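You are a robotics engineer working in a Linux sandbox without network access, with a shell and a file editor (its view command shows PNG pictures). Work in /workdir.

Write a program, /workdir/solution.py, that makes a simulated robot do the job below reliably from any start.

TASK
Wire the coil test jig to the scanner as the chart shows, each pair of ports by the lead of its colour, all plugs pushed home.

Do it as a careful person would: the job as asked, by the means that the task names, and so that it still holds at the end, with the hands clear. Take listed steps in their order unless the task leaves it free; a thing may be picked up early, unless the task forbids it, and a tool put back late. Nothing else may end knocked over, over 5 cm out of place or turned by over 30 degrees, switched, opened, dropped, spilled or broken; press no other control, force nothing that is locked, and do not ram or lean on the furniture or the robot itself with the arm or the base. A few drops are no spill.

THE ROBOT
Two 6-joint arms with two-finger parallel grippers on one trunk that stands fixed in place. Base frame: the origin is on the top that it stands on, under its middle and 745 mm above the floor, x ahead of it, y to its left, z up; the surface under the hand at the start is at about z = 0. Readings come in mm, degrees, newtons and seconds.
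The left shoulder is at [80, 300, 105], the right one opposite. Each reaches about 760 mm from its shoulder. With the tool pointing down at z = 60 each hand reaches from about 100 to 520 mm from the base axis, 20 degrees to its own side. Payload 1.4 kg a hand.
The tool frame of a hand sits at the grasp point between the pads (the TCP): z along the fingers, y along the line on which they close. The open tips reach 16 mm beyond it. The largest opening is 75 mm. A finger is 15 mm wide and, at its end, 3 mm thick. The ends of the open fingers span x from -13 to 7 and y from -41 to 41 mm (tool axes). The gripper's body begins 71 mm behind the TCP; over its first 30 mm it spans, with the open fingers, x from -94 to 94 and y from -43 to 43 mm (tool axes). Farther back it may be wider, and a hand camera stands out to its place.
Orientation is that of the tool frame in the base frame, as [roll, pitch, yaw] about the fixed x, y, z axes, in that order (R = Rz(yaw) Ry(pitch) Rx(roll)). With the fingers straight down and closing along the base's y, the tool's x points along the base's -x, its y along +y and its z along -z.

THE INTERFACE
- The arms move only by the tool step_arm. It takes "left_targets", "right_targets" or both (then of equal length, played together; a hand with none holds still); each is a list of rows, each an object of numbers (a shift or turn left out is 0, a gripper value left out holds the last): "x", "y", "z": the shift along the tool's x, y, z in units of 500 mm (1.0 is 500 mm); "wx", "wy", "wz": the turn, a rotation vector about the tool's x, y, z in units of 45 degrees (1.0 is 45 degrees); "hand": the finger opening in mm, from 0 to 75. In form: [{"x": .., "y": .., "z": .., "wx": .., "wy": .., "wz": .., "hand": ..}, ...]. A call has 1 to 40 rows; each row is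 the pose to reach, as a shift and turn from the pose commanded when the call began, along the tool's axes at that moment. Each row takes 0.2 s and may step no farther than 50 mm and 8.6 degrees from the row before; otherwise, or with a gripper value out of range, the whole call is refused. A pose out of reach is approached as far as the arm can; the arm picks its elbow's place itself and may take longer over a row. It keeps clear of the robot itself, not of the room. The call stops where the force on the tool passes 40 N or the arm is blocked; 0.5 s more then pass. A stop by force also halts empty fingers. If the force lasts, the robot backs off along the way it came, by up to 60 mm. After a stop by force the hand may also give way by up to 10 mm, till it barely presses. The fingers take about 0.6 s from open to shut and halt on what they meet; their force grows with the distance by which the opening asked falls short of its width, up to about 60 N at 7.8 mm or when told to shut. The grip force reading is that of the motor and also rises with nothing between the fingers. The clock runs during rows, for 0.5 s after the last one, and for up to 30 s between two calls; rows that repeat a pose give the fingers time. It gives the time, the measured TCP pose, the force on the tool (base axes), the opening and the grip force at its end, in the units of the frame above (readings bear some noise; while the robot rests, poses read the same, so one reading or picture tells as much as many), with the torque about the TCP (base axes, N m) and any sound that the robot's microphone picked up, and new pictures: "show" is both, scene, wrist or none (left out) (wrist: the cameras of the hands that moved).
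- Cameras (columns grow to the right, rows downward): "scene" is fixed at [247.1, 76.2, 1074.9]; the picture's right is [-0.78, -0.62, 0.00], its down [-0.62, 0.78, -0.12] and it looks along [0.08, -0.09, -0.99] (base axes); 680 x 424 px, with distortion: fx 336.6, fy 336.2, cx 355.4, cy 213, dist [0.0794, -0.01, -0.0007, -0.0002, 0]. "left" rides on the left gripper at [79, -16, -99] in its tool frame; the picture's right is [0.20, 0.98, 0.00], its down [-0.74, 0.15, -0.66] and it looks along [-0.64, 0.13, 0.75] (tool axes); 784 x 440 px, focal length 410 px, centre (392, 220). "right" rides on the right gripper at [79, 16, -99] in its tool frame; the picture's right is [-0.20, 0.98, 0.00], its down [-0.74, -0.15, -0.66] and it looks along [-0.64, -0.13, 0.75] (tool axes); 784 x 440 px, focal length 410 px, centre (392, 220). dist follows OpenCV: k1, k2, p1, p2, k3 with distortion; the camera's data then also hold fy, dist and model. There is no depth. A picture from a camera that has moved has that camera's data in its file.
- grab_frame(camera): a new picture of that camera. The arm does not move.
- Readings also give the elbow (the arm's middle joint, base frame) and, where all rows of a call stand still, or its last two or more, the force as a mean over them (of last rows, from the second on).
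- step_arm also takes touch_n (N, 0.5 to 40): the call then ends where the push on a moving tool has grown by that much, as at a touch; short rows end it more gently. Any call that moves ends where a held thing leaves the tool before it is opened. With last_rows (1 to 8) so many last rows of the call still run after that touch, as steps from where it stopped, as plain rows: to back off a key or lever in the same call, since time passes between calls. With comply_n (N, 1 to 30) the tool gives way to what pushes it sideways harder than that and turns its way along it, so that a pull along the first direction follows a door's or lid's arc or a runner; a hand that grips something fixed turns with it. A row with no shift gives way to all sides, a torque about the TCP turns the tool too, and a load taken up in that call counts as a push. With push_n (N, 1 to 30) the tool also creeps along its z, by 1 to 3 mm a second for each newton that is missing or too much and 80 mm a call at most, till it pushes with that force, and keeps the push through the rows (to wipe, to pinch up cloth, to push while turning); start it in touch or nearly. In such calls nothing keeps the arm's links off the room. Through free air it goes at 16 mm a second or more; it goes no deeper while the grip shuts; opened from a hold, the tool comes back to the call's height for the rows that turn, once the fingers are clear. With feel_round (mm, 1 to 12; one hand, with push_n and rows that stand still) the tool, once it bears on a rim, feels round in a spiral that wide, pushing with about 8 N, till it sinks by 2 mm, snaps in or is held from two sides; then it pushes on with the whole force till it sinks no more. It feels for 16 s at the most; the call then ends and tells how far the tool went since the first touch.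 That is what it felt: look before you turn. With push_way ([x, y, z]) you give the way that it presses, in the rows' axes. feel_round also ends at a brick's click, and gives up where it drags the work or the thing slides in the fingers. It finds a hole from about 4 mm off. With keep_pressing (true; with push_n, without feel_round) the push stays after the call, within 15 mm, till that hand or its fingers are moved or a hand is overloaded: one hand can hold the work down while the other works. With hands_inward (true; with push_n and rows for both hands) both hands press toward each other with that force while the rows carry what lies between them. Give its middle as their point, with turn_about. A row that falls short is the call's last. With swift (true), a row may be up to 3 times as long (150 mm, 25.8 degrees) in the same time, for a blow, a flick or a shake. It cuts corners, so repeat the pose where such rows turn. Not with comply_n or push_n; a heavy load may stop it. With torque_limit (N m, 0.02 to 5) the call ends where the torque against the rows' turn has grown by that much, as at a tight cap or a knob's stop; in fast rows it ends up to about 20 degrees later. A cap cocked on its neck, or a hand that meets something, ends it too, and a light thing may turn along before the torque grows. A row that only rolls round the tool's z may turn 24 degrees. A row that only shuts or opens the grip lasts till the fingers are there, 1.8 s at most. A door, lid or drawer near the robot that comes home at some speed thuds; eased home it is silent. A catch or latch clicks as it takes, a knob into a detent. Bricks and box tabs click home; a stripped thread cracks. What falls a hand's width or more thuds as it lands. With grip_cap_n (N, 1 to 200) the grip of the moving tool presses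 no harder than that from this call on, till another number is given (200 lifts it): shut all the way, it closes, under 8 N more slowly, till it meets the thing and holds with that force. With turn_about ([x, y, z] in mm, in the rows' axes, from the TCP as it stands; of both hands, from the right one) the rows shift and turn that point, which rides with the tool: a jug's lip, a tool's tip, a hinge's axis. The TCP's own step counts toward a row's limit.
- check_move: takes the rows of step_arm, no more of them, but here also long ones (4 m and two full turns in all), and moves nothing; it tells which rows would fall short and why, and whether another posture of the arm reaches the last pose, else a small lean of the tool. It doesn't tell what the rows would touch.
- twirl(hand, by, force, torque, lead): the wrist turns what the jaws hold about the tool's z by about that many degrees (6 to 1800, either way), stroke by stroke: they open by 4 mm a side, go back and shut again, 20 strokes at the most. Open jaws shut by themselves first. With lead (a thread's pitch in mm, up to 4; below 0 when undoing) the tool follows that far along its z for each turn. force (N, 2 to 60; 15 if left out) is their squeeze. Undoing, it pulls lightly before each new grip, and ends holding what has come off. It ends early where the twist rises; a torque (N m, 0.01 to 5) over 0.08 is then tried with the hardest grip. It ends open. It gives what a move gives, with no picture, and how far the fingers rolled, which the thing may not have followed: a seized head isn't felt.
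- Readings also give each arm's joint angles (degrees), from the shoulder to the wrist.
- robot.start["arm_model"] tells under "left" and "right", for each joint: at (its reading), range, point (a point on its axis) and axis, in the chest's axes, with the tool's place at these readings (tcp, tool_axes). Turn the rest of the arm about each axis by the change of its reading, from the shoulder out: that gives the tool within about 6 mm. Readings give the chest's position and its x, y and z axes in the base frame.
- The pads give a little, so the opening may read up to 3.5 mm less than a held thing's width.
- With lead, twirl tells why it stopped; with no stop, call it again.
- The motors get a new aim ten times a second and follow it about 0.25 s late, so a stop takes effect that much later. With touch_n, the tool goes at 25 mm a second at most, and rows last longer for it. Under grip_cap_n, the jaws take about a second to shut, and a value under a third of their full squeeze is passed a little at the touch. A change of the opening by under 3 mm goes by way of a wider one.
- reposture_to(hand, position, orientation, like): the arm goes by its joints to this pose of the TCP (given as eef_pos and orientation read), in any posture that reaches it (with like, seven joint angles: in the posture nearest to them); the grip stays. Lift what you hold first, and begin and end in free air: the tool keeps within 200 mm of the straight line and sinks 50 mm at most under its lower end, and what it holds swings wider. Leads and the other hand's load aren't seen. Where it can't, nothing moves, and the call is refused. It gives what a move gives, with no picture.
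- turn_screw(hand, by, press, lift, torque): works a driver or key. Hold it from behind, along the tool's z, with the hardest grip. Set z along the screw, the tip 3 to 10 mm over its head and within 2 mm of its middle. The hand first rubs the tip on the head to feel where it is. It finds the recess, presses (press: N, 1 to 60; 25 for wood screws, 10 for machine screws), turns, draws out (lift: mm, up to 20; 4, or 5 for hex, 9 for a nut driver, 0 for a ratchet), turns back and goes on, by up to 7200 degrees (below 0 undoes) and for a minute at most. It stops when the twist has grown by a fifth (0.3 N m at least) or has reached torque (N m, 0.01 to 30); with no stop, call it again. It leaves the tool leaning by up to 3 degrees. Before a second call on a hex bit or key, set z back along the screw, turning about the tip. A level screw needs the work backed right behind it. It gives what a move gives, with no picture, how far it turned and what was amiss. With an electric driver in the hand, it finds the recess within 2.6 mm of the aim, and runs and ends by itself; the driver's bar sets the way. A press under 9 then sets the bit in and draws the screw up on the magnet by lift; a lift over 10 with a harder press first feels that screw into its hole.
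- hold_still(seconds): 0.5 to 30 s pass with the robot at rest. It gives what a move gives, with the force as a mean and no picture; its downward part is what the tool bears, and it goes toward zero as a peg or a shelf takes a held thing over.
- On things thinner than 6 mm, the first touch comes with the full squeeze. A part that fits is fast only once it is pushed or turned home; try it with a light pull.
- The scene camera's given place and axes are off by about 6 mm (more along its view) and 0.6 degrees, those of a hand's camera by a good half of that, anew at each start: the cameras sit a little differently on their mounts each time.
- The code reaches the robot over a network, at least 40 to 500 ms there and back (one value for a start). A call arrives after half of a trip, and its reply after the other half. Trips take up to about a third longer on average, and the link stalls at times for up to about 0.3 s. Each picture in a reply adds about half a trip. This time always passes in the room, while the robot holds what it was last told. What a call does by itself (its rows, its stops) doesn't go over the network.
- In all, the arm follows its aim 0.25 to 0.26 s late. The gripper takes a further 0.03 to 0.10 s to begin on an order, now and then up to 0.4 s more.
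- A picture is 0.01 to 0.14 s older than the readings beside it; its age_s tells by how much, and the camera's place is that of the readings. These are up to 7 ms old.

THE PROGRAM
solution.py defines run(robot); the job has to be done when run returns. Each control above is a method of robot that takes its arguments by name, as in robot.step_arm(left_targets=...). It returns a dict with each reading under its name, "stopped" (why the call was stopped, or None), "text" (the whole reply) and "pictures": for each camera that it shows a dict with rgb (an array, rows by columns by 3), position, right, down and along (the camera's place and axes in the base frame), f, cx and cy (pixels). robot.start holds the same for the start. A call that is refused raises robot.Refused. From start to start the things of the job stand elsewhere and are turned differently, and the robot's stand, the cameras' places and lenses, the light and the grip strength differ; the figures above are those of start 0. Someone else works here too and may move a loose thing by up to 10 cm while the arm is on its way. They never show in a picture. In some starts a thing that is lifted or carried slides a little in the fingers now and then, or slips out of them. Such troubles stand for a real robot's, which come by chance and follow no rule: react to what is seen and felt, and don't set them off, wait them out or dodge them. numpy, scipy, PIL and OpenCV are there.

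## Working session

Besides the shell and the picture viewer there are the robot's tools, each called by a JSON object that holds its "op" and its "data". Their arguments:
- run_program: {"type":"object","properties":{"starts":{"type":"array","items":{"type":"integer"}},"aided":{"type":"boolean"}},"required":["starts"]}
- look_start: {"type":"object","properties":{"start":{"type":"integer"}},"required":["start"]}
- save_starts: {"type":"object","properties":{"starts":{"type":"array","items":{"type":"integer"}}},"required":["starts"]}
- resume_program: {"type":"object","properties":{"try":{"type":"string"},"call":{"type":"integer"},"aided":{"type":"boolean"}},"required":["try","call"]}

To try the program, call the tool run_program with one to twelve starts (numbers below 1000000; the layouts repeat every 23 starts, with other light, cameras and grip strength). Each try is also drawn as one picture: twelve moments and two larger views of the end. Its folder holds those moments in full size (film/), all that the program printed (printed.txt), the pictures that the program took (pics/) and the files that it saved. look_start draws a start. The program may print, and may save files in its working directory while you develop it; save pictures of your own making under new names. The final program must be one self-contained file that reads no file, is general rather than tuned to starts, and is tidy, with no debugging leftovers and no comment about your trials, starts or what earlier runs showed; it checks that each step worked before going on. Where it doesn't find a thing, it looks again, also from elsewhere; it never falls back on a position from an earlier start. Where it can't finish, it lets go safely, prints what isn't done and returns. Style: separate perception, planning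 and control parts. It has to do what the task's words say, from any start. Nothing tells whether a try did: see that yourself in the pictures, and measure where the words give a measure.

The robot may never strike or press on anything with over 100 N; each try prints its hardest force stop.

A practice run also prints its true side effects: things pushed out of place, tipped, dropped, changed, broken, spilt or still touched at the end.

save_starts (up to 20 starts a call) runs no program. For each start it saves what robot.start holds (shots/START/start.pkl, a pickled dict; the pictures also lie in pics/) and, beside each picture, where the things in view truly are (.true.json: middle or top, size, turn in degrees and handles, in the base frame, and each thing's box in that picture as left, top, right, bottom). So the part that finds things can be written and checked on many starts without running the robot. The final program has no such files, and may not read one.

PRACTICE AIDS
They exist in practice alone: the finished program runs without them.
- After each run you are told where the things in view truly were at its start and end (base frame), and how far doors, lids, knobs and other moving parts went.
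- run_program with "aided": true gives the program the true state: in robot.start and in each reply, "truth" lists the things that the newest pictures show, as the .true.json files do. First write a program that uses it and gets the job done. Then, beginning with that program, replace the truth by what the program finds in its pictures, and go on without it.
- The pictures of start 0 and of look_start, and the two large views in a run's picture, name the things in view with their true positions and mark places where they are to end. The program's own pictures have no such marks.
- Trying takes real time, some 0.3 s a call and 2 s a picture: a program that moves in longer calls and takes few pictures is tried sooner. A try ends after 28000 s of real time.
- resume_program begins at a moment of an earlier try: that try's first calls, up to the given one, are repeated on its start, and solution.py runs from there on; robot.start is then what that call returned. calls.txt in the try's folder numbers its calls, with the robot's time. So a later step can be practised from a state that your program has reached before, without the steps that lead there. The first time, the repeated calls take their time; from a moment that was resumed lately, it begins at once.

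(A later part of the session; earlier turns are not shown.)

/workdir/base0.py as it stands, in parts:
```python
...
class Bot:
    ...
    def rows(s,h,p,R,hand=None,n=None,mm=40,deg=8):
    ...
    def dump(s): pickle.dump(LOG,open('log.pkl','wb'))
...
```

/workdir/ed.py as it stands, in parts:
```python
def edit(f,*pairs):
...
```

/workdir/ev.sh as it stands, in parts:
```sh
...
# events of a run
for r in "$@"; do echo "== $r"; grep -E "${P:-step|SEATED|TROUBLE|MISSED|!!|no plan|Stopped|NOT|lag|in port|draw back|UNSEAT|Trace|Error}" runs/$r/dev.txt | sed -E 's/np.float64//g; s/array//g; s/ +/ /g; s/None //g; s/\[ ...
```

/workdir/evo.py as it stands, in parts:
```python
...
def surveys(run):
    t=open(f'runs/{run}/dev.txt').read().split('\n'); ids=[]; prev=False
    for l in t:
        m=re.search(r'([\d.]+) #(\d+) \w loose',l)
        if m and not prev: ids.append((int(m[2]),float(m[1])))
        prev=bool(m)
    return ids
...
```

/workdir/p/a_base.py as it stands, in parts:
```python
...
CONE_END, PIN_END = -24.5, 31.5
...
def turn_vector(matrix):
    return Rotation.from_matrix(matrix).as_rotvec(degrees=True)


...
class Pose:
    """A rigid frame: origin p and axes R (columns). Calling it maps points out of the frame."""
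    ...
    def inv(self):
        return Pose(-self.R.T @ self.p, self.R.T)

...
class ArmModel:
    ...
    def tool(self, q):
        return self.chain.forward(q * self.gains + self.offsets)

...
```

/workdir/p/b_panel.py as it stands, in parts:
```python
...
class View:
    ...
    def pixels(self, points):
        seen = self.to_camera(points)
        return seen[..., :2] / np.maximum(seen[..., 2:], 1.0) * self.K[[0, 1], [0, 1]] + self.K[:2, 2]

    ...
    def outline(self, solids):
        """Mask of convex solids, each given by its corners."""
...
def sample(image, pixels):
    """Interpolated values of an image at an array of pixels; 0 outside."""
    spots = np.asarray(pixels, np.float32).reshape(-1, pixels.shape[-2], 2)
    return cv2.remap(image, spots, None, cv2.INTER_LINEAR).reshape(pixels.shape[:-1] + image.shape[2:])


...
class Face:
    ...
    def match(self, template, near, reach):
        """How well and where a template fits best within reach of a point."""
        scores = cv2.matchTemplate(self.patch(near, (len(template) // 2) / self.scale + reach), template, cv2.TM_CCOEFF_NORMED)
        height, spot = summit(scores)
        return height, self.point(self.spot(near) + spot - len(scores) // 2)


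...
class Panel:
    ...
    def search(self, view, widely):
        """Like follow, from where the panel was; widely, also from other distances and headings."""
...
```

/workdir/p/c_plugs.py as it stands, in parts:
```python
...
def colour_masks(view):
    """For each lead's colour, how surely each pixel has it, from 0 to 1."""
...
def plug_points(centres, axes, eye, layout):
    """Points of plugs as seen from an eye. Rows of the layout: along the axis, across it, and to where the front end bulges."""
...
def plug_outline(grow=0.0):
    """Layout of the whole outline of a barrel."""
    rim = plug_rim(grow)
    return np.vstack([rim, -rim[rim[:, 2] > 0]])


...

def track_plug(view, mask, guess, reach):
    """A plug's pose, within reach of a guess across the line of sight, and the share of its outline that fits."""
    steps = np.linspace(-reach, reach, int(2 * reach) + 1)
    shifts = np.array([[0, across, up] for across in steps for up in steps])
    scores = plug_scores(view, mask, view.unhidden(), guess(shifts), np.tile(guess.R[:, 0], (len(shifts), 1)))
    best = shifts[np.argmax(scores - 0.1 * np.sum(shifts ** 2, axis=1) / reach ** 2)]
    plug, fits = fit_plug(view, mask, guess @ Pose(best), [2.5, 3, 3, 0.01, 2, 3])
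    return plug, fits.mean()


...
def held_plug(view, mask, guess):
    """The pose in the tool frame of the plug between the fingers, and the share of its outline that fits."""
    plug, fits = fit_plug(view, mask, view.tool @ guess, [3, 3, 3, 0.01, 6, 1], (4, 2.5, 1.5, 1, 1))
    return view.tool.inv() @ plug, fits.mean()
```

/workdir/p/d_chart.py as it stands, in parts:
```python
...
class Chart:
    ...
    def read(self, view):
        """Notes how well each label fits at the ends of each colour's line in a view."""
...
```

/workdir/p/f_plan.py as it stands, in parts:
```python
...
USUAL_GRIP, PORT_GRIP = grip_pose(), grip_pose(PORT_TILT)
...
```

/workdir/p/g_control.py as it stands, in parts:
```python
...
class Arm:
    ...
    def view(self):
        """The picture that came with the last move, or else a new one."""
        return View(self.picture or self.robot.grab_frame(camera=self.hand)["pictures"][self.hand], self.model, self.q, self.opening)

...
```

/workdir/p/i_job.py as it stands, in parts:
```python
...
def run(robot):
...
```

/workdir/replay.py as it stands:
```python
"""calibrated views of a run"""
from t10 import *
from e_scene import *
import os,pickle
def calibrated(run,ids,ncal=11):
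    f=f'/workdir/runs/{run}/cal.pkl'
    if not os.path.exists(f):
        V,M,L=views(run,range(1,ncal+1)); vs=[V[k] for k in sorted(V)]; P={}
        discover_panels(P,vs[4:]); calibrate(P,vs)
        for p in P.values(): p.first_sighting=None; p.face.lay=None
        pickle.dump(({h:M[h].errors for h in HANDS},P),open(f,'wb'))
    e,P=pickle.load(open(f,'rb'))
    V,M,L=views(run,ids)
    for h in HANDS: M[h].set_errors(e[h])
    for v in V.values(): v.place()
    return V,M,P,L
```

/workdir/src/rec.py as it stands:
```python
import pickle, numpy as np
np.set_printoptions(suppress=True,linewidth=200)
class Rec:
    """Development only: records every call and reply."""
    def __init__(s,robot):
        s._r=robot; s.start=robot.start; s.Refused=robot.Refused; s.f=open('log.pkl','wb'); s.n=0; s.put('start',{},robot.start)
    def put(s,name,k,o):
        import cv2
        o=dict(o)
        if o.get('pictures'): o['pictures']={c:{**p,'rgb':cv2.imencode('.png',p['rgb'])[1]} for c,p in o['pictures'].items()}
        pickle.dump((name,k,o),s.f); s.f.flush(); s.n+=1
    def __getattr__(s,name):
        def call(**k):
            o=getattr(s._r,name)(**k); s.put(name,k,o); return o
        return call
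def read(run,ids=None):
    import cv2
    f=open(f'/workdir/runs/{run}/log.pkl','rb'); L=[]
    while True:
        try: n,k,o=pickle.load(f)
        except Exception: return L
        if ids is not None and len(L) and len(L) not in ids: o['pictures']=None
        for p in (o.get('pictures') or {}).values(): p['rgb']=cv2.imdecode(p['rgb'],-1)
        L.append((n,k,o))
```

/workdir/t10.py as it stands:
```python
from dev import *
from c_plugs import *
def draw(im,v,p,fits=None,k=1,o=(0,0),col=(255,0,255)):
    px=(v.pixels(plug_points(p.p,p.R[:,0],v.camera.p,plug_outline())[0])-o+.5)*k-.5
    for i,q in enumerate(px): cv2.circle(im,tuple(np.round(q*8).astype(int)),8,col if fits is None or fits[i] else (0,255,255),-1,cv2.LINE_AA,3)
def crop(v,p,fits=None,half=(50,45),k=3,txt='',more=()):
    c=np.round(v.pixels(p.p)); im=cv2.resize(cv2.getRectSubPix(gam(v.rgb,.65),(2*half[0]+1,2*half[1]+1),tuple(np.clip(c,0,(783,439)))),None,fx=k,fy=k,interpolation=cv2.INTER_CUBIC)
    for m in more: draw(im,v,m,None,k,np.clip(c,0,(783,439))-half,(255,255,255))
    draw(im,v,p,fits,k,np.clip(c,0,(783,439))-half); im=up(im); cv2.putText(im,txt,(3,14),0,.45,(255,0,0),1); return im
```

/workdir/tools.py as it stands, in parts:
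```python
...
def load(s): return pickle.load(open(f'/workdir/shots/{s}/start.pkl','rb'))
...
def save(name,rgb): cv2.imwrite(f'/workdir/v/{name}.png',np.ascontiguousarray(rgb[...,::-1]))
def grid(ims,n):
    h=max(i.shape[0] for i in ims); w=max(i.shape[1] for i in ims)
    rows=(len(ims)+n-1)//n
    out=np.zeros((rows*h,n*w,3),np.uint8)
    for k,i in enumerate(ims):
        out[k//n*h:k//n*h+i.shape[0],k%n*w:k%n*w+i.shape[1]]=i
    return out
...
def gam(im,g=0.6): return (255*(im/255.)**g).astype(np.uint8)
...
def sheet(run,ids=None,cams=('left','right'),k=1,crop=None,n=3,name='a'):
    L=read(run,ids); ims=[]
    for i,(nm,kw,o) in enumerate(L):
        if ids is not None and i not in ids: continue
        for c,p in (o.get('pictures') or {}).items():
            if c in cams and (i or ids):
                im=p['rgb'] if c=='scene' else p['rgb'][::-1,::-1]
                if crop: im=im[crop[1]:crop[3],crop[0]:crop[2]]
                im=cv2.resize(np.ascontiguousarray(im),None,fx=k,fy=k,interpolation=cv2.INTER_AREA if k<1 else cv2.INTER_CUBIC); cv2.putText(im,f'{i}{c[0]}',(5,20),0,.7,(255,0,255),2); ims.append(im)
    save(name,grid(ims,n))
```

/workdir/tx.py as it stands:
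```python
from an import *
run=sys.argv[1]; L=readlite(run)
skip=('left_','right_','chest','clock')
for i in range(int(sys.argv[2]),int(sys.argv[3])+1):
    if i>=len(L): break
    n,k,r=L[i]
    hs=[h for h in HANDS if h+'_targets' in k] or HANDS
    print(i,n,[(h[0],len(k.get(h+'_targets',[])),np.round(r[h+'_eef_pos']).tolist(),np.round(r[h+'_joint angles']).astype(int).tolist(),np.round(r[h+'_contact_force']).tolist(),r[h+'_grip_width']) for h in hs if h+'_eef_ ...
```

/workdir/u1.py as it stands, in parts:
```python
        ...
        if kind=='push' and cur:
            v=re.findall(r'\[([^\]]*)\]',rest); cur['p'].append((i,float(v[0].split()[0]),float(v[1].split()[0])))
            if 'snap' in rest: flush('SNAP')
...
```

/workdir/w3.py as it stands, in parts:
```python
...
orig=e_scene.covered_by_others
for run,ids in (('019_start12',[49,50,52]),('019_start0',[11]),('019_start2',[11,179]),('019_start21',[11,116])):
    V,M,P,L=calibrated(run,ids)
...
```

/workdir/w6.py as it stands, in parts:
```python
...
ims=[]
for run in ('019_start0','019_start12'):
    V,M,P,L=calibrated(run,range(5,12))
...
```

View /workdir/v/a.png

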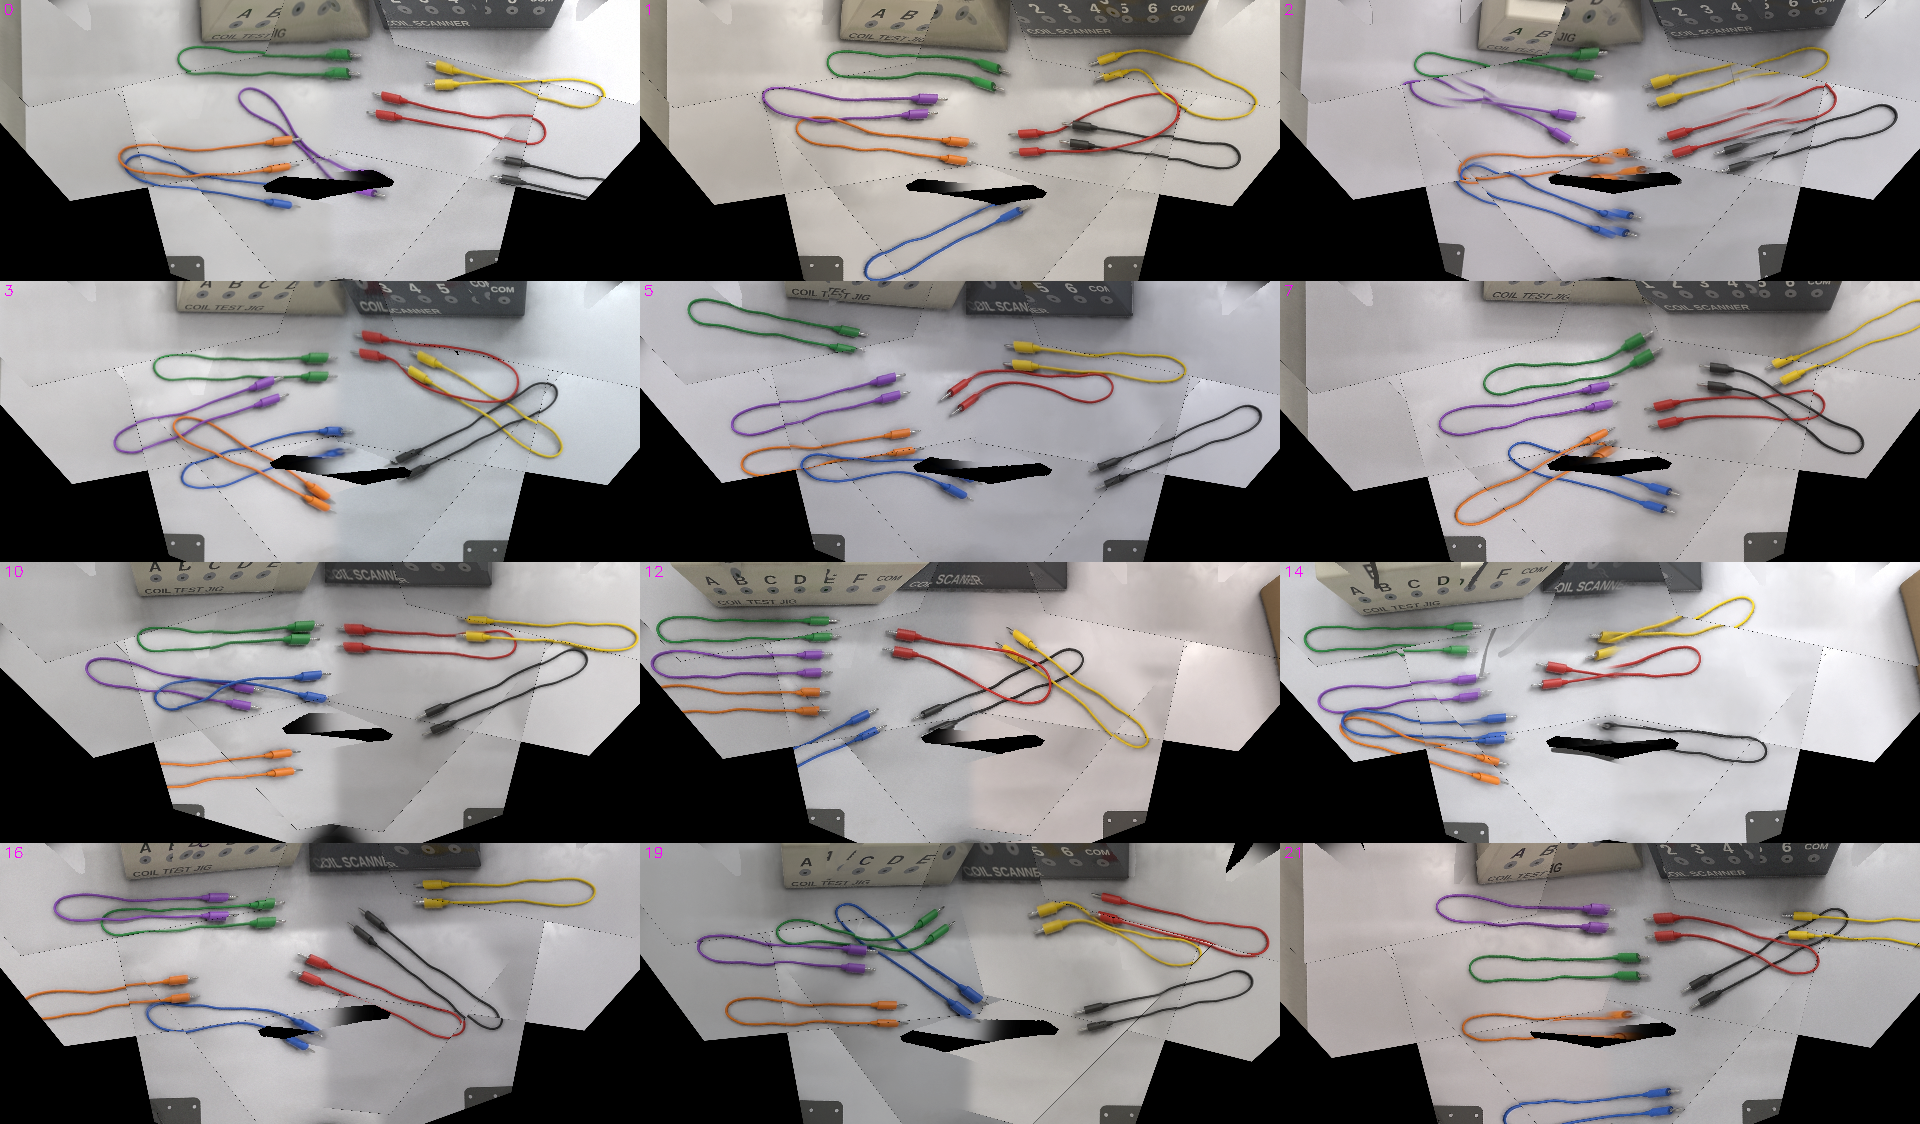

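```bash
cd /workdir; sq(){ sed -E 's/np.float64//g; s/ +/ /g; s/\[ /[/g; s/ \]/]/g' ; }; awk '$1>517 && $1<535' runs/020_start3/dev.txt | sq | cut -c1-110;  awk '$1>504 && $1<523' runs/020_start16/dev.txt | sq | cut -c1-110; python tx.py 020_start3 264 271 | cut -c1-150;  awk '$1>170 && $1<266' runs/020_start16/dev.txt | sq | sed 's/ lean.*//' | cut -c1-110 | grep -vE "push (-1.5|1) "
```

```text
 517.7 #262 l inspect [([372.0, 47.0, 6.0], -104, 0.94)]
 517.7 #262 l step left green [371.9 47.3 5.5] -103.5 None (array([340., -120.]), 0) crowd 0.018327165 [-3.3 0
 519.9 #263 l track [4.6 0.6 -2.8] share 0.8 miss [-7.5 -1.7 28.9]
 521.5 #264 l track [1.5 0.3 -1.4] share 0.8 miss [-1.9 1.2 15.8]
 523.2 #265 l track [-1.5 -0.2 1.8] share 0.8 miss [2.1 0.9 11.5]
 525.4 #266 l track [-1.5 -0.3 1.] share 0.8 miss [1.7 1.2 6.2]
 527.2 #267 l track [0.4 0. -0.3] share 0.8 miss [1.3 1.2 6.6]
 529.0 #268 l track [-0.8 0.1 0.4] share 0.8 miss [1.8 1.3 6.2]
 530.8 #269 l track [-0.3 0. 0.1] share 0.8 miss [2. 1.3 6.1]
 532.6 #270 l track [0.6 -0. -0.4] share 0.8 miss [1.4 1.3 6.6]
 534.5 #271 l TROUBLE the fingers do not get round the plug
 504.6 #264 r inspect [([391.0, 115.0, 6.0], 64, 0.93), ([382.0, 167.0, 6.0], -127, 0.59)]
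 504.6 #264 r step right purple [391.2 114.8 5.9] 63.8 scanner None crowd 0.071402304 [-13. 0. 9.4]
 507.5 #265 r track [4.8 0.9 -1.2] share 0.8 miss [-6.4 -1.6 25.4]
 509.1 #266 r track [2. -0.8 -0.7] share 0.8 miss [-1.6 0.8 15.7]
 510.7 #267 r track [-0.1 0.3 0.4] share 0.9 miss [0.3 -0.2 11.2]
 512.9 #268 r track [3.8 0.1 0.1] share 0.4 miss [-3.7 0.7 2.8]
 514.5 #269 r track [9.3 -1.7 -1.6] share 0.6 miss [-9.5 2.6 8.6]
 516.6 #270 r track [16.8 -4. -2.8] share 0.6 miss [-17. 3.1 7.4]
 519.0 #271 r track [-1.6 1.8 1.6] share 0.4 miss [-0.7 -0.3 5.7]
 520.9 #272 r track [-1. 0.4 0.1] share 0.2 miss [0.2 0.2 6.2]
 522.6 #273 r TROUBLE the fingers do not get round the plug
264 step_arm [('l', 4, [379.0, 50.0, 25.0], [37, 30, 0, 89, 55, 74, -66], [-0.0, 0.0, 0.0], 23.8)] None ["left joints allow a turn about the tool's z 
265 step_arm [('l', 4, [378.0, 48.0, 22.0], [37, 30, 0, 89, 55, 73, -67], [-1.0, 0.0, -0.0], 23.8)] None ["left joints allow a turn about the tool's z
266 step_arm [('l', 7, [379.0, 50.0, 18.0], [36, 31, 0, 89, 55, 72, -68], [-3.0, 2.0, 1.0], 23.8)] None ["left joints allow a turn about the tool's z 
267 step_arm [('l', 5, [379.0, 50.0, 18.0], [36, 31, 0, 89, 55, 71, -68], [-2.0, 2.0, 1.0], 23.8)] None ["left joints allow a turn about the tool's z 
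268 step_arm [('l', 5, [379.0, 50.0, 18.0], [36, 31, 0, 89, 55, 71, -68], [-1.0, 1.0, 2.0], 23.8)] None ["left joints allow a turn about the tool's z 
269 step_arm [('l', 5, [380.0, 51.0, 18.0], [36, 31, 0, 89, 55, 71, -68], [-2.0, 0.0, 3.0], 23.8)] None ["left joints allow a turn about the tool's z 
270 step_arm [('l', 5, [380.0, 51.0, 18.0], [36, 31, 0, 88, 55, 71, -68], [-2.0, 1.0, 2.0], 23.8)] None ["left joints allow a turn about the tool's z 
271 step_arm [('l', 5, [379.0, 50.0, 18.0], [36, 31, 0, 88, 55, 71, -68], [-2.0, 2.0, 3.0], 23.8)] None ["left joints allow a turn about the tool's z 
 171.3 #72 r held [-3. -0.6 0.1] [-0. 1.2 -0.8] share 0.5 w 10.9 foul 0
 176.3 #75 r held [-0.1 0.4 -8.1] [0. 9.7 0.5] share 0.7 w 10.9 foul 0
 176.3 #75 r panel [-0.5 -0.8 0.7] [-0.2 -0. -0.6]
 178.9 #76 r held [-0.2 0.1 0.1] [-0. 0. 0.] share 0.6 w 10.9 foul 0
 178.9 #76 r line 32 tip [-34.7 -1.3 -0.5]
 180.6 #77 r held [-1.1 -0.1 -0.7] [-0. 0.8 -0.1] share 0.6 w 10.9 foul 0
 180.6 #77 r line 15 tip [-17.7 -3.3 -2.3]
 182.2 #78 r line 5 tip [-6.8 0.9 1.1]
 185.9 #82 r push 3.5 0 0 [2.5 1.3 0.8] F [-7.3 -2. 0.3]
 186.8 #83 r push 6.5 1.5 0 [2.8 1.5 0.6] F [-10.9 -1.4 2.8]
 187.7 #84 r push 9.5 3 0 [2.9 1.4 0.4] F [-14.7 -1.4 3.5]
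 188.5 #85 r push 12 4 0 [3.1 1.5 -0.1] F [-19.3 -1.9 4.9]
 188.5 #85 r MISSED [0. 0.] False
 190.2 #86 r held [-0.2 -0.4 0.5] [0. -0.6 -0.7] share 0.6 w 10.9 foul 0
 190.2 #86 r line 13 tip [-11.1 -1.9 1.7]
 191.8 #87 r line 5 tip [-5.1 -0.6 -0.9]
 195.4 #91 r push 3.5 0 0 [2.3 -0.4 -1.6] F [-4.3 -0.5 0.]
 196.2 #92 r push 6.5 1.5 0 [2.7 -0.4 -2.] F [-9.8 -0.7 1.8]
 197.2 #93 r push 9.5 3 0 [2.7 -0.5 -2.1] F [-12.9 -1.4 3.1]
 198.1 #94 r push 12 4 0 [2.8 -0.3 -2.5] F [-15.4 -2. 3.1]
 198.1 #94 r MISSED [-1. -0.5] False
 199.7 #95 r held [-0.7 -0.3 0.] [0. 0. -0.6] share 0.5 w 10.9 foul 0
 199.7 #95 r line 13 tip [-11.9 -1.1 4.8]
 201.4 #96 r line 5 tip [-7.4 -0.2 1.5]
 203.0 #97 r line 5 tip [-6. 0.4 2.8]
 205.7 #100 r push 3.5 0 0 [1.1 -0. 4.2] F [-7.9 -1.6 2.]
 206.6 #101 r push 6.5 1.5 0 [1.4 0.1 4.1] F [-11.7 -2.3 2.6]
 207.4 #102 r push 9.5 3 0 [1.5 0.3 3.6] F [-14.9 -1.1 4.9]
 207.4 #102 r MISSED [0. 3.5] False
 209.1 #103 r held [-0.8 0.3 -0.2] [-0. 0.2 0.3] share 0.6 w 10.9 foul 0
 209.1 #103 r line 13 tip [-12.7 -1.9 -0.9]
 210.7 #104 r line 5 tip [-8.1 -0.3 1.7]
 212.3 #105 r line 5 tip [-7.4 -2. 1.1]
 215.0 #108 r push 3.5 0 0 [0.1 -0.9 0.] F [-7.3 -1.8 1.5]
 215.9 #109 r push 6.5 1.5 0 [-0. -1. -0.2] F [-10.8 -1.3 2.8]
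 216.9 #110 r push 9.5 3 0 [0.4 -0.8 -0.7] F [-15.3 -1.9 4.6]
 216.9 #110 r MISSED [-2. 0.] False
 218.7 #111 r held [0.1 -0.3 -0.3] [0. 0.5 -0.4] share 0.6 w 10.9 foul 0
 218.7 #111 r line 13 tip [-9.7 0. -0.5]
 220.3 #112 r line 5 tip [-6.9 1.2 -2.4]
 223.0 #115 r push 3.5 0 0 [0.4 2.1 -2.7] F [-9.1 -2.8 1.3]
 223.9 #116 r push 6.5 1.5 0 [0.7 2. -2.8] F [-11.5 -1.6 3.8]
 224.7 #117 r push 9.5 3 0 [1. 2.3 -3.1] F [-14.1 -1.2 2.8]
 224.7 #117 r MISSED [1.5 -3.] False
 226.4 #118 r held [1.1 -0.3 0.9] [0. -1. -0.2] share 0.6 w 10.9 foul 0
 226.4 #118 r line 13 tip [-9.8 -1.8 6.2]
 228.0 #119 r line 5 tip [-5.7 -2. 3.9]
 232.6 #124 r push 3.5 0 0 [2.1 -3.1 1.6] F [-7.4 -1.7 0.1]
 233.4 #125 r push 6.5 1.5 0 [2.3 -2.9 1.6] F [-11.9 -1.4 3.9]
 234.3 #126 r push 9.5 3 0 [2.6 -2.8 1.2] F [-15.3 -1.2 3.4]
 235.2 #127 r push 12 4 0 [2.7 -2.6 0.4] F [-17.6 -1.8 4.9]
 235.2 #127 r MISSED [-2.5 2.5] False
 237.1 #128 r held [0.9 0.8 0.] [0. -0.2 1.3] share 0.7 w 10.9 foul 0
 237.1 #128 r line 13 tip [-9.7 -0.3 -5.1]
 238.7 #129 r line 5 tip [-8.4 -0.7 -3.6]
 240.3 #130 r line 5 tip [-8.3 -0.7 -3.6]
 245.8 #136 r push 3.5 0 0 [2.7 -1.4 -6.1] F [-2.9 -0.6 -0.4]
 246.7 #137 r push 6.5 1.5 0 [6. -0.3 -8.5] F [-4.1 -1.8 -1.9]
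 247.5 #138 r push 9.0 4.0 0 [8.5 0.1 -8.7] F [-10.9 -2.4 1.2]
 248.4 #139 r push 11.5 6.5 0 [9.9 -0. -8.3] F [-12.7 -3.1 0.9]
 249.2 #140 r push 12.9 9.0 0 [11.4 0.1 -7.8] F [-13.9 -3.1 0.4]
 250.1 #141 r push 14.4 9.0 0 [12.9 0.3 -7.7] F [-13.3 -3. 0.1]
 251.0 #142 r push 15.9 9.0 0 [14. 0.1 -7.4] F [-13.3 -1.5 0.3]
 251.8 #143 r push 17.0 11.5 0 [15.5 0.1 -7.] F [-15.7 -2.8 -0.6]
 252.7 #144 r push 18.5 11.5 0 [15.6 0.1 -7.] F [-20.3 -2.3 1.6]
 255.0 #145 r push 18.6 13 7 [16.4 -0. -7.2] F [-16.5 0.1 2.5]
 257.2 #146 r push 19.4 13 7 [17.2 0.2 -7.2] F [-17.7 0.4 5.1]
 259.5 #147 r push 20.2 13 7 [18.1 0. -6.8] F [-15.7 1.3 5.7]
 261.8 #148 r push 21.1 13 7 [21.6 0.3 -6.] F [-13.4 0.7 4.]
 265.5 #150 r SEATED green scanner
```

```bash
cd /workdir; export OMP_NUM_THREADS=1; for r in 3 8 12 16; do grep -E "held" runs/020_start$r/dev.txt | sed -E 's/np.float64//g; s/ +/ /g; s/\[ /[/g; s/ \]/]/g; s/[][]//g' | awk -v r=$r '{if ($9>4 || $9<-4 || $7>3 || $7<-3) print r,$2,$3,"tip",$5,$6,$7,"pitch",$9,"share",$12}'; done | paste - - - | cut -c1-200; cat > w10.py <<'E'
from replay import *
def held_crops(run,ids,k=3):
    V,M,P,L=calibrated(run,ids); ims=[]
    for key,v in V.items():
        if v.opening>20: continue
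        from f_plan import USUAL_GRIP
        p=v.tool@USUAL_GRIP.inv()
        ims.append(crop(v,p,half=(52,48),k=k,txt=run[9:]+str(key)))
    return ims
if __name__=='__main__':
    ims=[]
    for a in sys.argv[1:]:
        r,ids=a.split(':'); ims+=held_crops(r,eval('['+ids+']'))
    save('a',grid(ims,6))
E
python w10.py 020_start16:72,75,76,86,128,148 020_start12:96,98,151,152,372,373
```

```text
3 #347 l tip -6.6 -1. -3.2 pitch 8.2 share 0.7	3 #560 r tip -3. 0.2 -2.3 pitch 6.4 share 0.6	3 #562 r tip -0.9 0.5 -4.5 pitch 5.5 share 0.6
3 #563 r tip -1.6 -0.6 4.5 pitch -5.2 share 0.6	8 #142 r tip -2.2 1.2 -1.8 pitch 4.1 share 0.5	8 #145 r tip -0.2 -0.8 -4.4 pitch 5.4 share 0.6
8 #492 r tip -2.9 0.5 5.6 pitch -14.5 share 0.1	8 #494 r tip -0.4 4.1 -5.8 pitch 3.8 share 0.0	12 #96 l tip -2.6 -0.2 -5.3 pitch 9.1 share 0.7
12 #98 l tip 0.1 -0.5 -3.5 pitch 4.2 share 0.7	12 #152 l tip -2. -0.7 -8.5 pitch 12.2 share 0.7	12 #164 l tip -1.7 -0.1 -5.9 pitch 8.7 share 0.7
12 #166 l tip 0.2 0.5 5.3 pitch -6.4 share 0.6	12 #304 r tip -1.4 2.7 4.6 pitch -5.2 share 0.5	12 #306 r tip -2.2 -1.9 -4.4 pitch 6.6 share 0.5
12 #344 l tip -4.8 0.5 -4. pitch 1.1 share 0.7	12 #387 l tip 1.2 0.5 4.9 pitch -9.6 share 0.4	16 #17 l tip 0.1 -0.2 -5.9 pitch 7.2 share 0.6
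16 #19 l tip -0.9 -0.1 -3.6 pitch 4.7 share 0.7	16 #75 r tip -0.1 0.4 -8.1 pitch 9.7 share 0.7	16 #281 r tip -4.4 0.9 -6.6 pitch 9.4 share 0.7
16 #286 r tip 1. -0. 7.1 pitch -8.9 share 0.7	16 #472 r tip -1.4 0.9 -4.9 pitch 8.8 share 0.5	16 #541 r tip -6.8 0.7 -5.9 pitch 8. share 0.5
16 #544 r tip -0.6 -0.6 3.6 pitch -13.1 share 0.1	16 #576 l tip -5.5 -0.7 -4.1 pitch 8.3 share 0.6	
```

View /workdir/v/a.png

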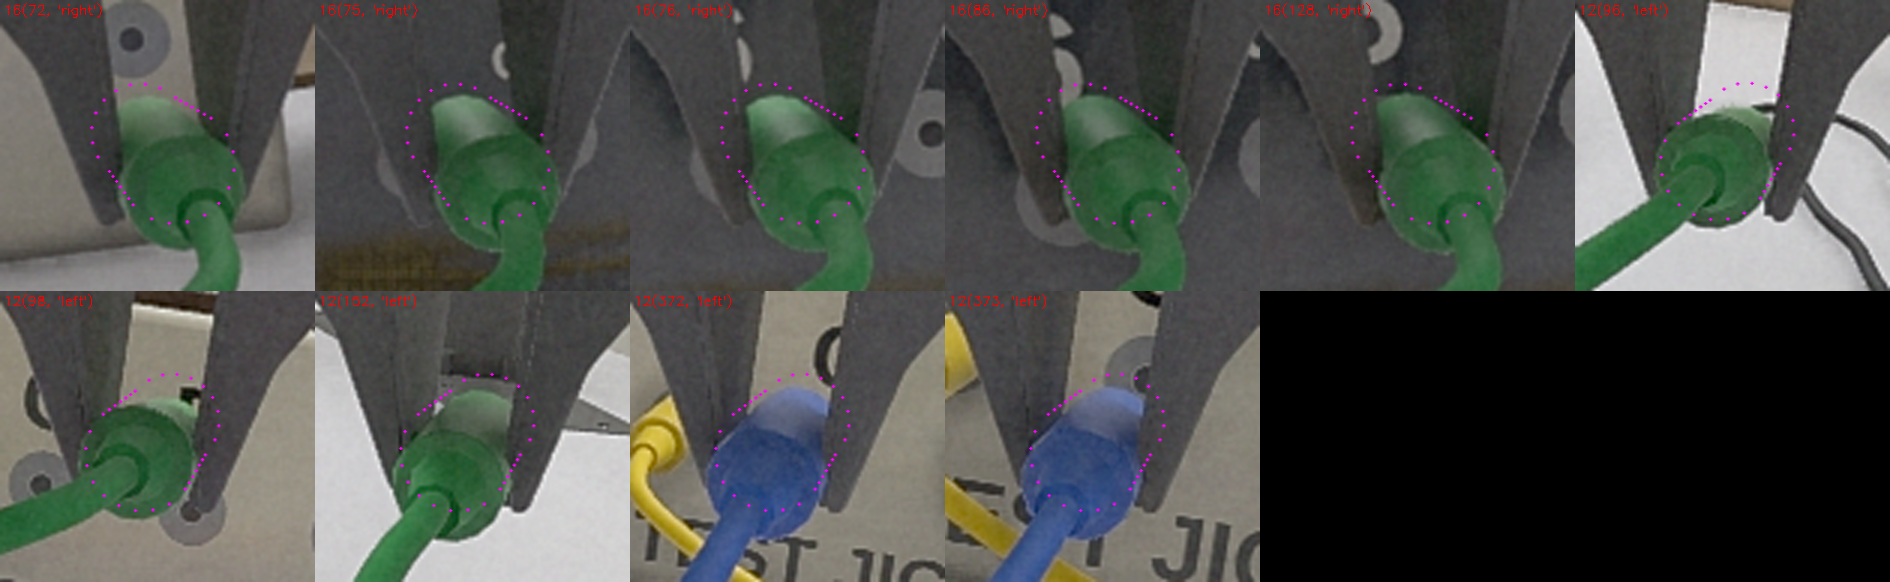

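```bash
cd /workdir; export OMP_NUM_THREADS=1; cat > w11.py <<'E'
"""collects the in-hand views of some runs"""
from replay import *
from f_plan import *
import re,pickle
out=[]
for run in ['020_start3','020_start8','020_start12','020_start16','019_start0','019_start2','019_start12','019_start21']:
    items=[]; cur=None
    for l in open(f'runs/{run}/dev.txt'):
        l=l.replace('np.float64','')
        m=re.match(r'\s*[\d.]+ #(\d+) (\w) (\w+)?',l)
        if not m: continue
        if ' step ' in l:
            w=l.split(); cur=dict(run=run,hand=w[4],colour=w[5],box=('jig' if ' jig ' in l else 'scanner' if ' scanner ' in l else None),ids=[],end=None,miss=0,tip=None); items.append(cur)
        elif cur and ' held ' in l: cur['ids'].append(int(m[1]))
        elif cur and ' push ' in l:
            t=[float(x) for x in re.search(r'\[([^\]]*)\]',l)[1].split()]
            if 8<t[0]<14: cur['tip']=t
        elif cur and 'MISSED' in l: cur['miss']+=1
        elif cur and ('SEATED' in l or 'TROUBLE' in l): cur['end']=cur['end'] or l.split(m[2]+' ',1)[1].strip()
    items=[i for i in items if i['ids'] and i['box']]
    V,M,P,L=calibrated(run,[k for i in items for k in i['ids']])
    for i in items:
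        i['views']=[V[k,i['hand']] for k in i['ids'] if (k,i['hand']) in V]; out.append(i)
pickle.dump(out,open('held.pkl','wb')); print(len(out),sum(len(i['views']) for i in out))
E
python w11.py; cat > w12.py <<'E'
from replay import *
from f_plan import *
import pickle
I=pickle.load(open('held.pkl','rb')); seen=set()
for i in I:
    if (i['colour'],i['box']) in seen or len(i['views'])<3: continue
    seen.add((i['colour'],i['box'])); v=i['views'][1]; p=v.tool@USUAL_GRIP.inv()
    a,b=v.pixels(p([[-14,0,0],[14,0,11]])); px=np.linspace(a,b,11)
    print(i['colour'],i['box'],int(np.percentile(v.grey,85)),' '.join('%d,%d,%d'%tuple(c) for c in sample(v.rgb,px[None])[0]))
E
python w12.py
```

```text
67 282
red scanner 191 90,35,32 88,36,35 153,118,118 162,129,128 163,122,118 176,113,109 92,58,60 39,42,46 44,48,51 49,52,57 53,55,60
red jig 210 106,30,26 91,28,24 84,33,30 140,101,94 162,110,102 181,123,113 137,126,111 133,127,111 135,127,111 136,129,112 137,129,113
yellow scanner 181 123,105,48 111,97,44 88,71,15 131,117,77 170,159,108 190,174,108 203,187,99 74,70,45 46,50,53 49,53,55 47,48,52
yellow jig 205 111,86,18 142,122,66 157,138,80 184,160,89 215,185,104 130,114,93 126,117,102 131,120,104 134,126,110 132,124,108 126,118,102
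green jig 189 25,63,29 53,80,54 62,87,61 74,98,72 81,112,79 85,116,80 116,110,95 119,112,96 122,114,98 120,114,98 120,114,98
green scanner 205 18,53,24 49,76,55 107,135,112 110,146,117 105,151,114 92,131,103 52,56,59 51,55,59 44,48,53 43,44,49 40,45,50
blue jig 211 30,48,99 35,52,99 33,48,95 27,41,82 108,116,155 123,122,135 133,123,106 135,124,106 134,125,106 137,127,108 134,124,107
blue scanner 179 40,55,100 23,37,82 74,82,114 105,112,144 102,110,148 94,107,155 56,60,79 50,53,53 51,52,54 51,53,54 50,51,53
purple jig 199 65,37,88 66,36,85 112,89,129 119,95,136 126,99,146 137,103,160 138,120,131 136,126,112 137,130,115 138,130,115 137,131,114
purple scanner 196 84,61,113 85,64,117 60,42,85 53,36,76 145,128,174 163,140,202 46,49,52 45,50,49 44,49,49 48,54,54 43,48,46
orange jig 159 109,54,28 93,42,19 158,117,104 167,124,109 178,128,107 185,123,95 126,99,83 38,36,36 68,64,60 41,39,37 105,98,89
orange scanner 174 123,70,49 121,69,48 85,35,11 157,114,100 163,116,101 176,119,98 183,115,82 39,29,30 34,35,38 33,35,38 38,40,40
black scanner 196 53,54,54 54,55,57 18,19,18 95,96,97 101,101,100 103,103,104 99,99,99 71,73,73 152,149,149 76,77,78 61,63,64
black jig 177 54,53,54 51,51,51 17,16,15 96,95,96 114,114,115 119,117,119 113,114,114 104,100,97 118,111,102 114,109,101 120,116,105
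```

```bash
cd /workdir; export OMP_NUM_THREADS=1; cat > e1.py <<'E'
from ed import edit
edit('c_plugs.py',
('''def track_plug(''','''def glossy_mask(view, mask, plug):
    """A colour's mask with the highlights of a plug seen from close by, which are pale but keep most of its tint."""
    rgb = cv2.GaussianBlur(view.rgb, (0, 0), 0.6).astype(np.float32)
    tints = rgb - rgb.mean(axis=2, keepdims=True)
    sure = (view.outline([plug_points(plug.p, plug.R[:, 0], view.camera.p, plug_outline(3))[0]]) > 0) & (mask > 0.9)
    own = np.median(tints[sure], axis=0) if sure.sum() > 50 else np.zeros(3)
    if np.linalg.norm(own) < 10:
        return mask
    along = tints @ own / (own @ own)
    across = np.linalg.norm(tints - along[..., None] * own, axis=2) / np.linalg.norm(own)
    return np.clip((along - across - 0.3) / 0.2, 0, 1)


def track_plug('''))
E
python e1.py; cat > w13.py <<'E'
from replay import *
from f_plan import *
import pickle,c_plugs
np.set_printoptions(precision=1)
I=pickle.load(open('held.pkl','rb')); TIP=np.array([PIN_END,0,0]); rows=[]
for i in I:
    if i['colour']=='black': continue
    o=[]
    for gl in (0,1):
        h=USUAL_GRIP.inv()@Pose((-1.5,0,0)); z=[]
        for v in i['views']:
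            m=colour_masks(v)[i['colour']]
            if gl: m=glossy_mask(v,m,v.tool@h)
            g,s=held_plug(v,m,h)
            if s>.33: h=g
            z.append([*(USUAL_GRIP@h)(TIP)-TIP,turn_vector((USUAL_GRIP@h).R)[1],s])
        o.append(np.array(z))
    rows.append([x.std(0) for x in o])
    if max(o[0][:,2].std(),o[1][:,2].std())>.9 or abs(o[1][-1,2]-o[0][-1,2])>1.5: print(i['run'][4:],i['ids'][0],i['colour'][:3],i['box'][0],i['miss'],i['tip'] and i['tip'][2],'z',o[0][:4,2],o[1][:4,2],'pitch',o[1][:4,3],(i['end'] or '')[:6])
    i['o']=o
print(np.mean(rows,0))
E=np.array([[i['tip'][2],i['o'][0][-1,2],i['o'][1][-1,2],i['o'][1][-1,3],i['o'][1][-1,0]] for i in I if 'o' in i and i['tip'] and i['end'].startswith('SEATED')])
print('hole z old',E[:,0].mean(),E[:,0].std(),'new',(E[:,0]-E[:,1]+E[:,2]).mean(),(E[:,0]-E[:,1]+E[:,2]).std(),'none',(E[:,0]-E[:,1]).mean(),(E[:,0]-E[:,1]).std(),'pitch',E[:,3].mean(),E[:,3].std(),'x',E[:,4].mean(),E[:,4].std())
E
python w13.py
```

```text
start8 97 gre j 0 -1.1 z [ -0.4  -0.4 -10.8 -10.6] [-0.2 -0.4 -0.2 -0.2] pitch [-2.5 -2.1 -2.3 -2.3] SEATED
start8 142 gre s 5 -3.6 z [-2.5 -6.9 -6.3 -6. ] [-1.8 -1.8 -1.6 -1.6] pitch [2.1 2.4 2.3 2.3] SEATED
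start12 96 gre j 0 None z [-4.5 -7.8] [-4.2 -5. ] pitch [5.3 6.2] TROUBL
start12 164 gre s 0 -0.0 z [-9.7 -9.1 -1.5 -1.5] [-1.4 -1.4 -1.3 -1.5] pitch [-0.2  0.1  0.3  0.6] SEATED
start12 304 ora s 0 -0.4 z [ 4.1 -0.5 -0.6 -0.7] [ 8.8 -0.6 -0.8 -0.8] pitch [-15.1  -0.8  -0.3  -0.3] SEATED
start16 17 gre j 1 -8.4 z [ -1.2 -10.5  -9.8  -9.7] [-0.8 -0.9 -0.4 -0.8] pitch [-1.9 -2.  -2.4 -1.8] SEATED
start16 72 gre s 6 -7.7 z [-9.4 -9.3 -9.3 -8.8] [-1.1 -0.6 -0.6 -0.6] pitch [-1.2 -1.3 -1.2 -1.1] SEATED
start16 281 pur s 3 0.8 z [-9.3 -8.9 -9.4 -1.7] [-2.1 -1.7 -1.7 -1.8] pitch [-0.7 -0.4 -0.  -0.1] SEATED
start16 472 ora s 1 3.1 z [ 0.1 -2.6 -1.7 -0.9] [ 0.9 -2.4 -1.9 -1.7] pitch [4.  7.8 7.1 6.8] SEATED
[[0.8 0.2 0.5 0.7 0. ]
 [0.8 0.2 0.2 0.4 0. ]]
hole z old 0.20545454545454547 1.865224157313215 new 0.8012717166717677 1.4042797465680692 none 1.9495035005493895 1.982691555453232 pitch -0.1554232078679742 2.571772043941008 x -4.999328050804953 3.1515816179785006
```

```bash
cd /workdir; export OMP_NUM_THREADS=1; cat > pv.py <<'E'
"""pv.py k n crop RUN:ids ... : pictures of several runs on one sheet"""
from tools import *
k=float(sys.argv[1]); n=int(sys.argv[2]); c=eval(sys.argv[3]); ims=[]
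for a in sys.argv[4:]:
    r,ids=a.split(':'); ids=eval('['+ids+']'); L=read(r,ids)
    for i in ids:
        for cam,p in (L[i][2].get('pictures') or {}).items():
            im=p['rgb'][::-1,::-1]
            if c: im=im[c[1]:c[3],c[0]:c[2]]
            im=cv2.resize(gam(np.ascontiguousarray(im),.75),None,fx=k,fy=k,interpolation=cv2.INTER_AREA if k<1 else cv2.INTER_CUBIC); cv2.putText(im,f'{r.split("start")[1]}:{i}{cam[0]}',(5,16),0,.55,(255,0,255),2); ims.append(im)
save('a',grid(ims,n))
E
python pv.py 1.1 6 '(250,170,540,400)' 020_start3:23,265,268,56,58,588 020_start16:267,268,269,270,155,157 020_start12:215,217,275,391,259,262 020_start16:257,444,603,614,523,525
```

```text
(no output)
```

View /workdir/v/a.png

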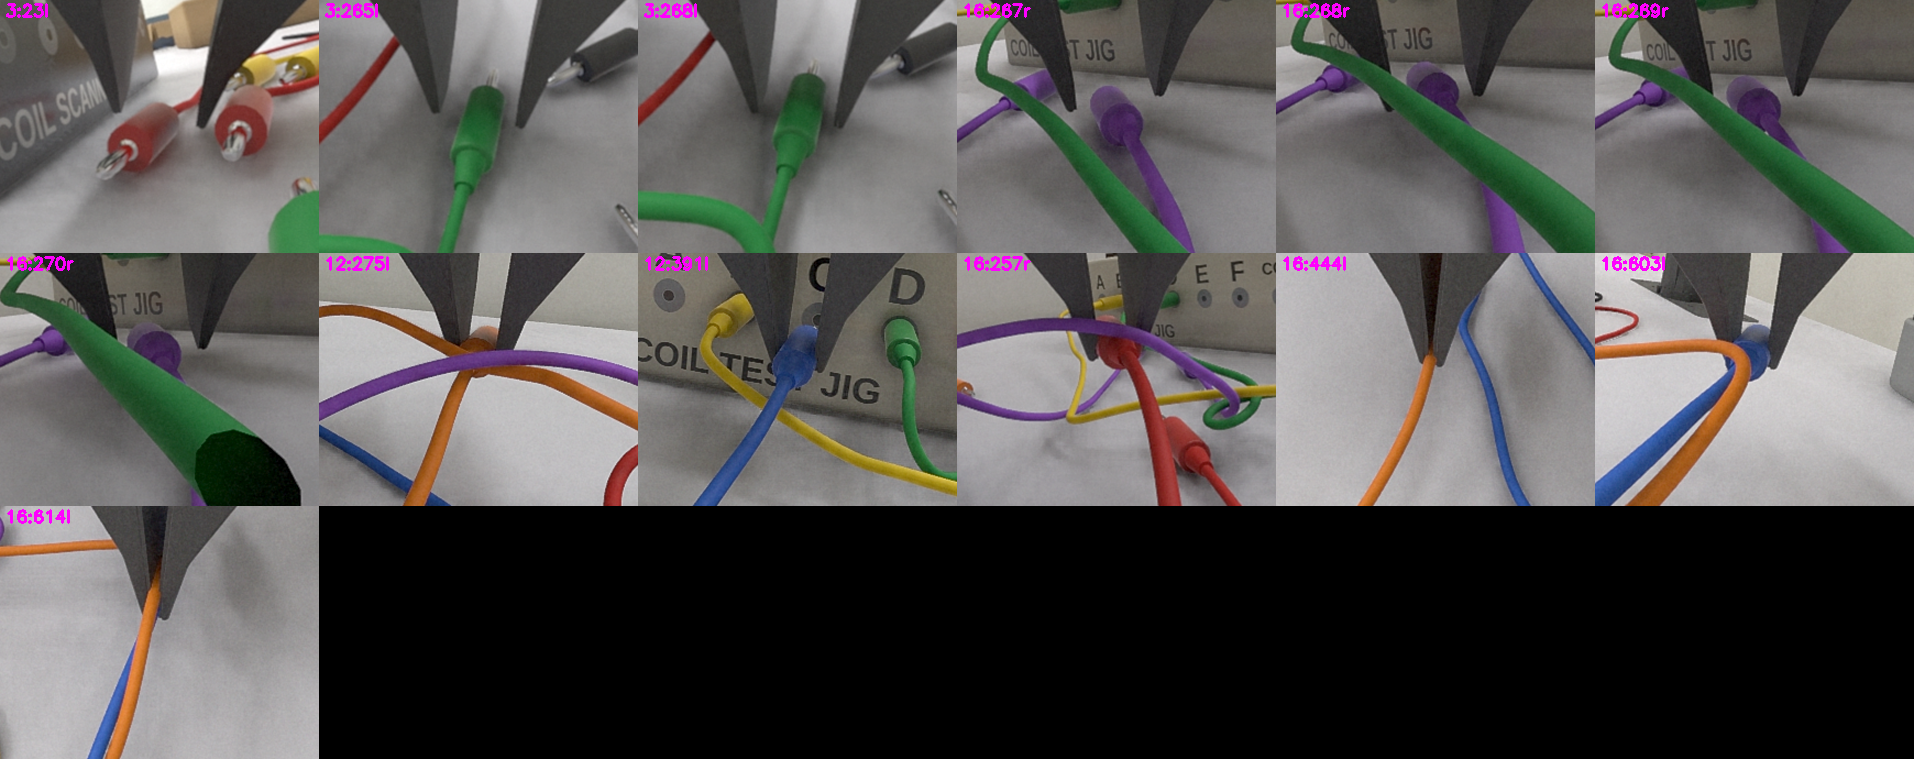

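```bash
cd /workdir; export OMP_NUM_THREADS=1; python evo.py 020_start8 '0:24:2' ; cp v/a.png v/b.png;  python evo.py 020_start3 '3:29:2'; python -c "
import cv2,numpy as np
a=cv2.imread('v/b.png'); b=cv2.imread('v/a.png'); cv2.imwrite('v/a.png',np.vstack([a,b[:264*3]]))"
```

```text
(no output)
```

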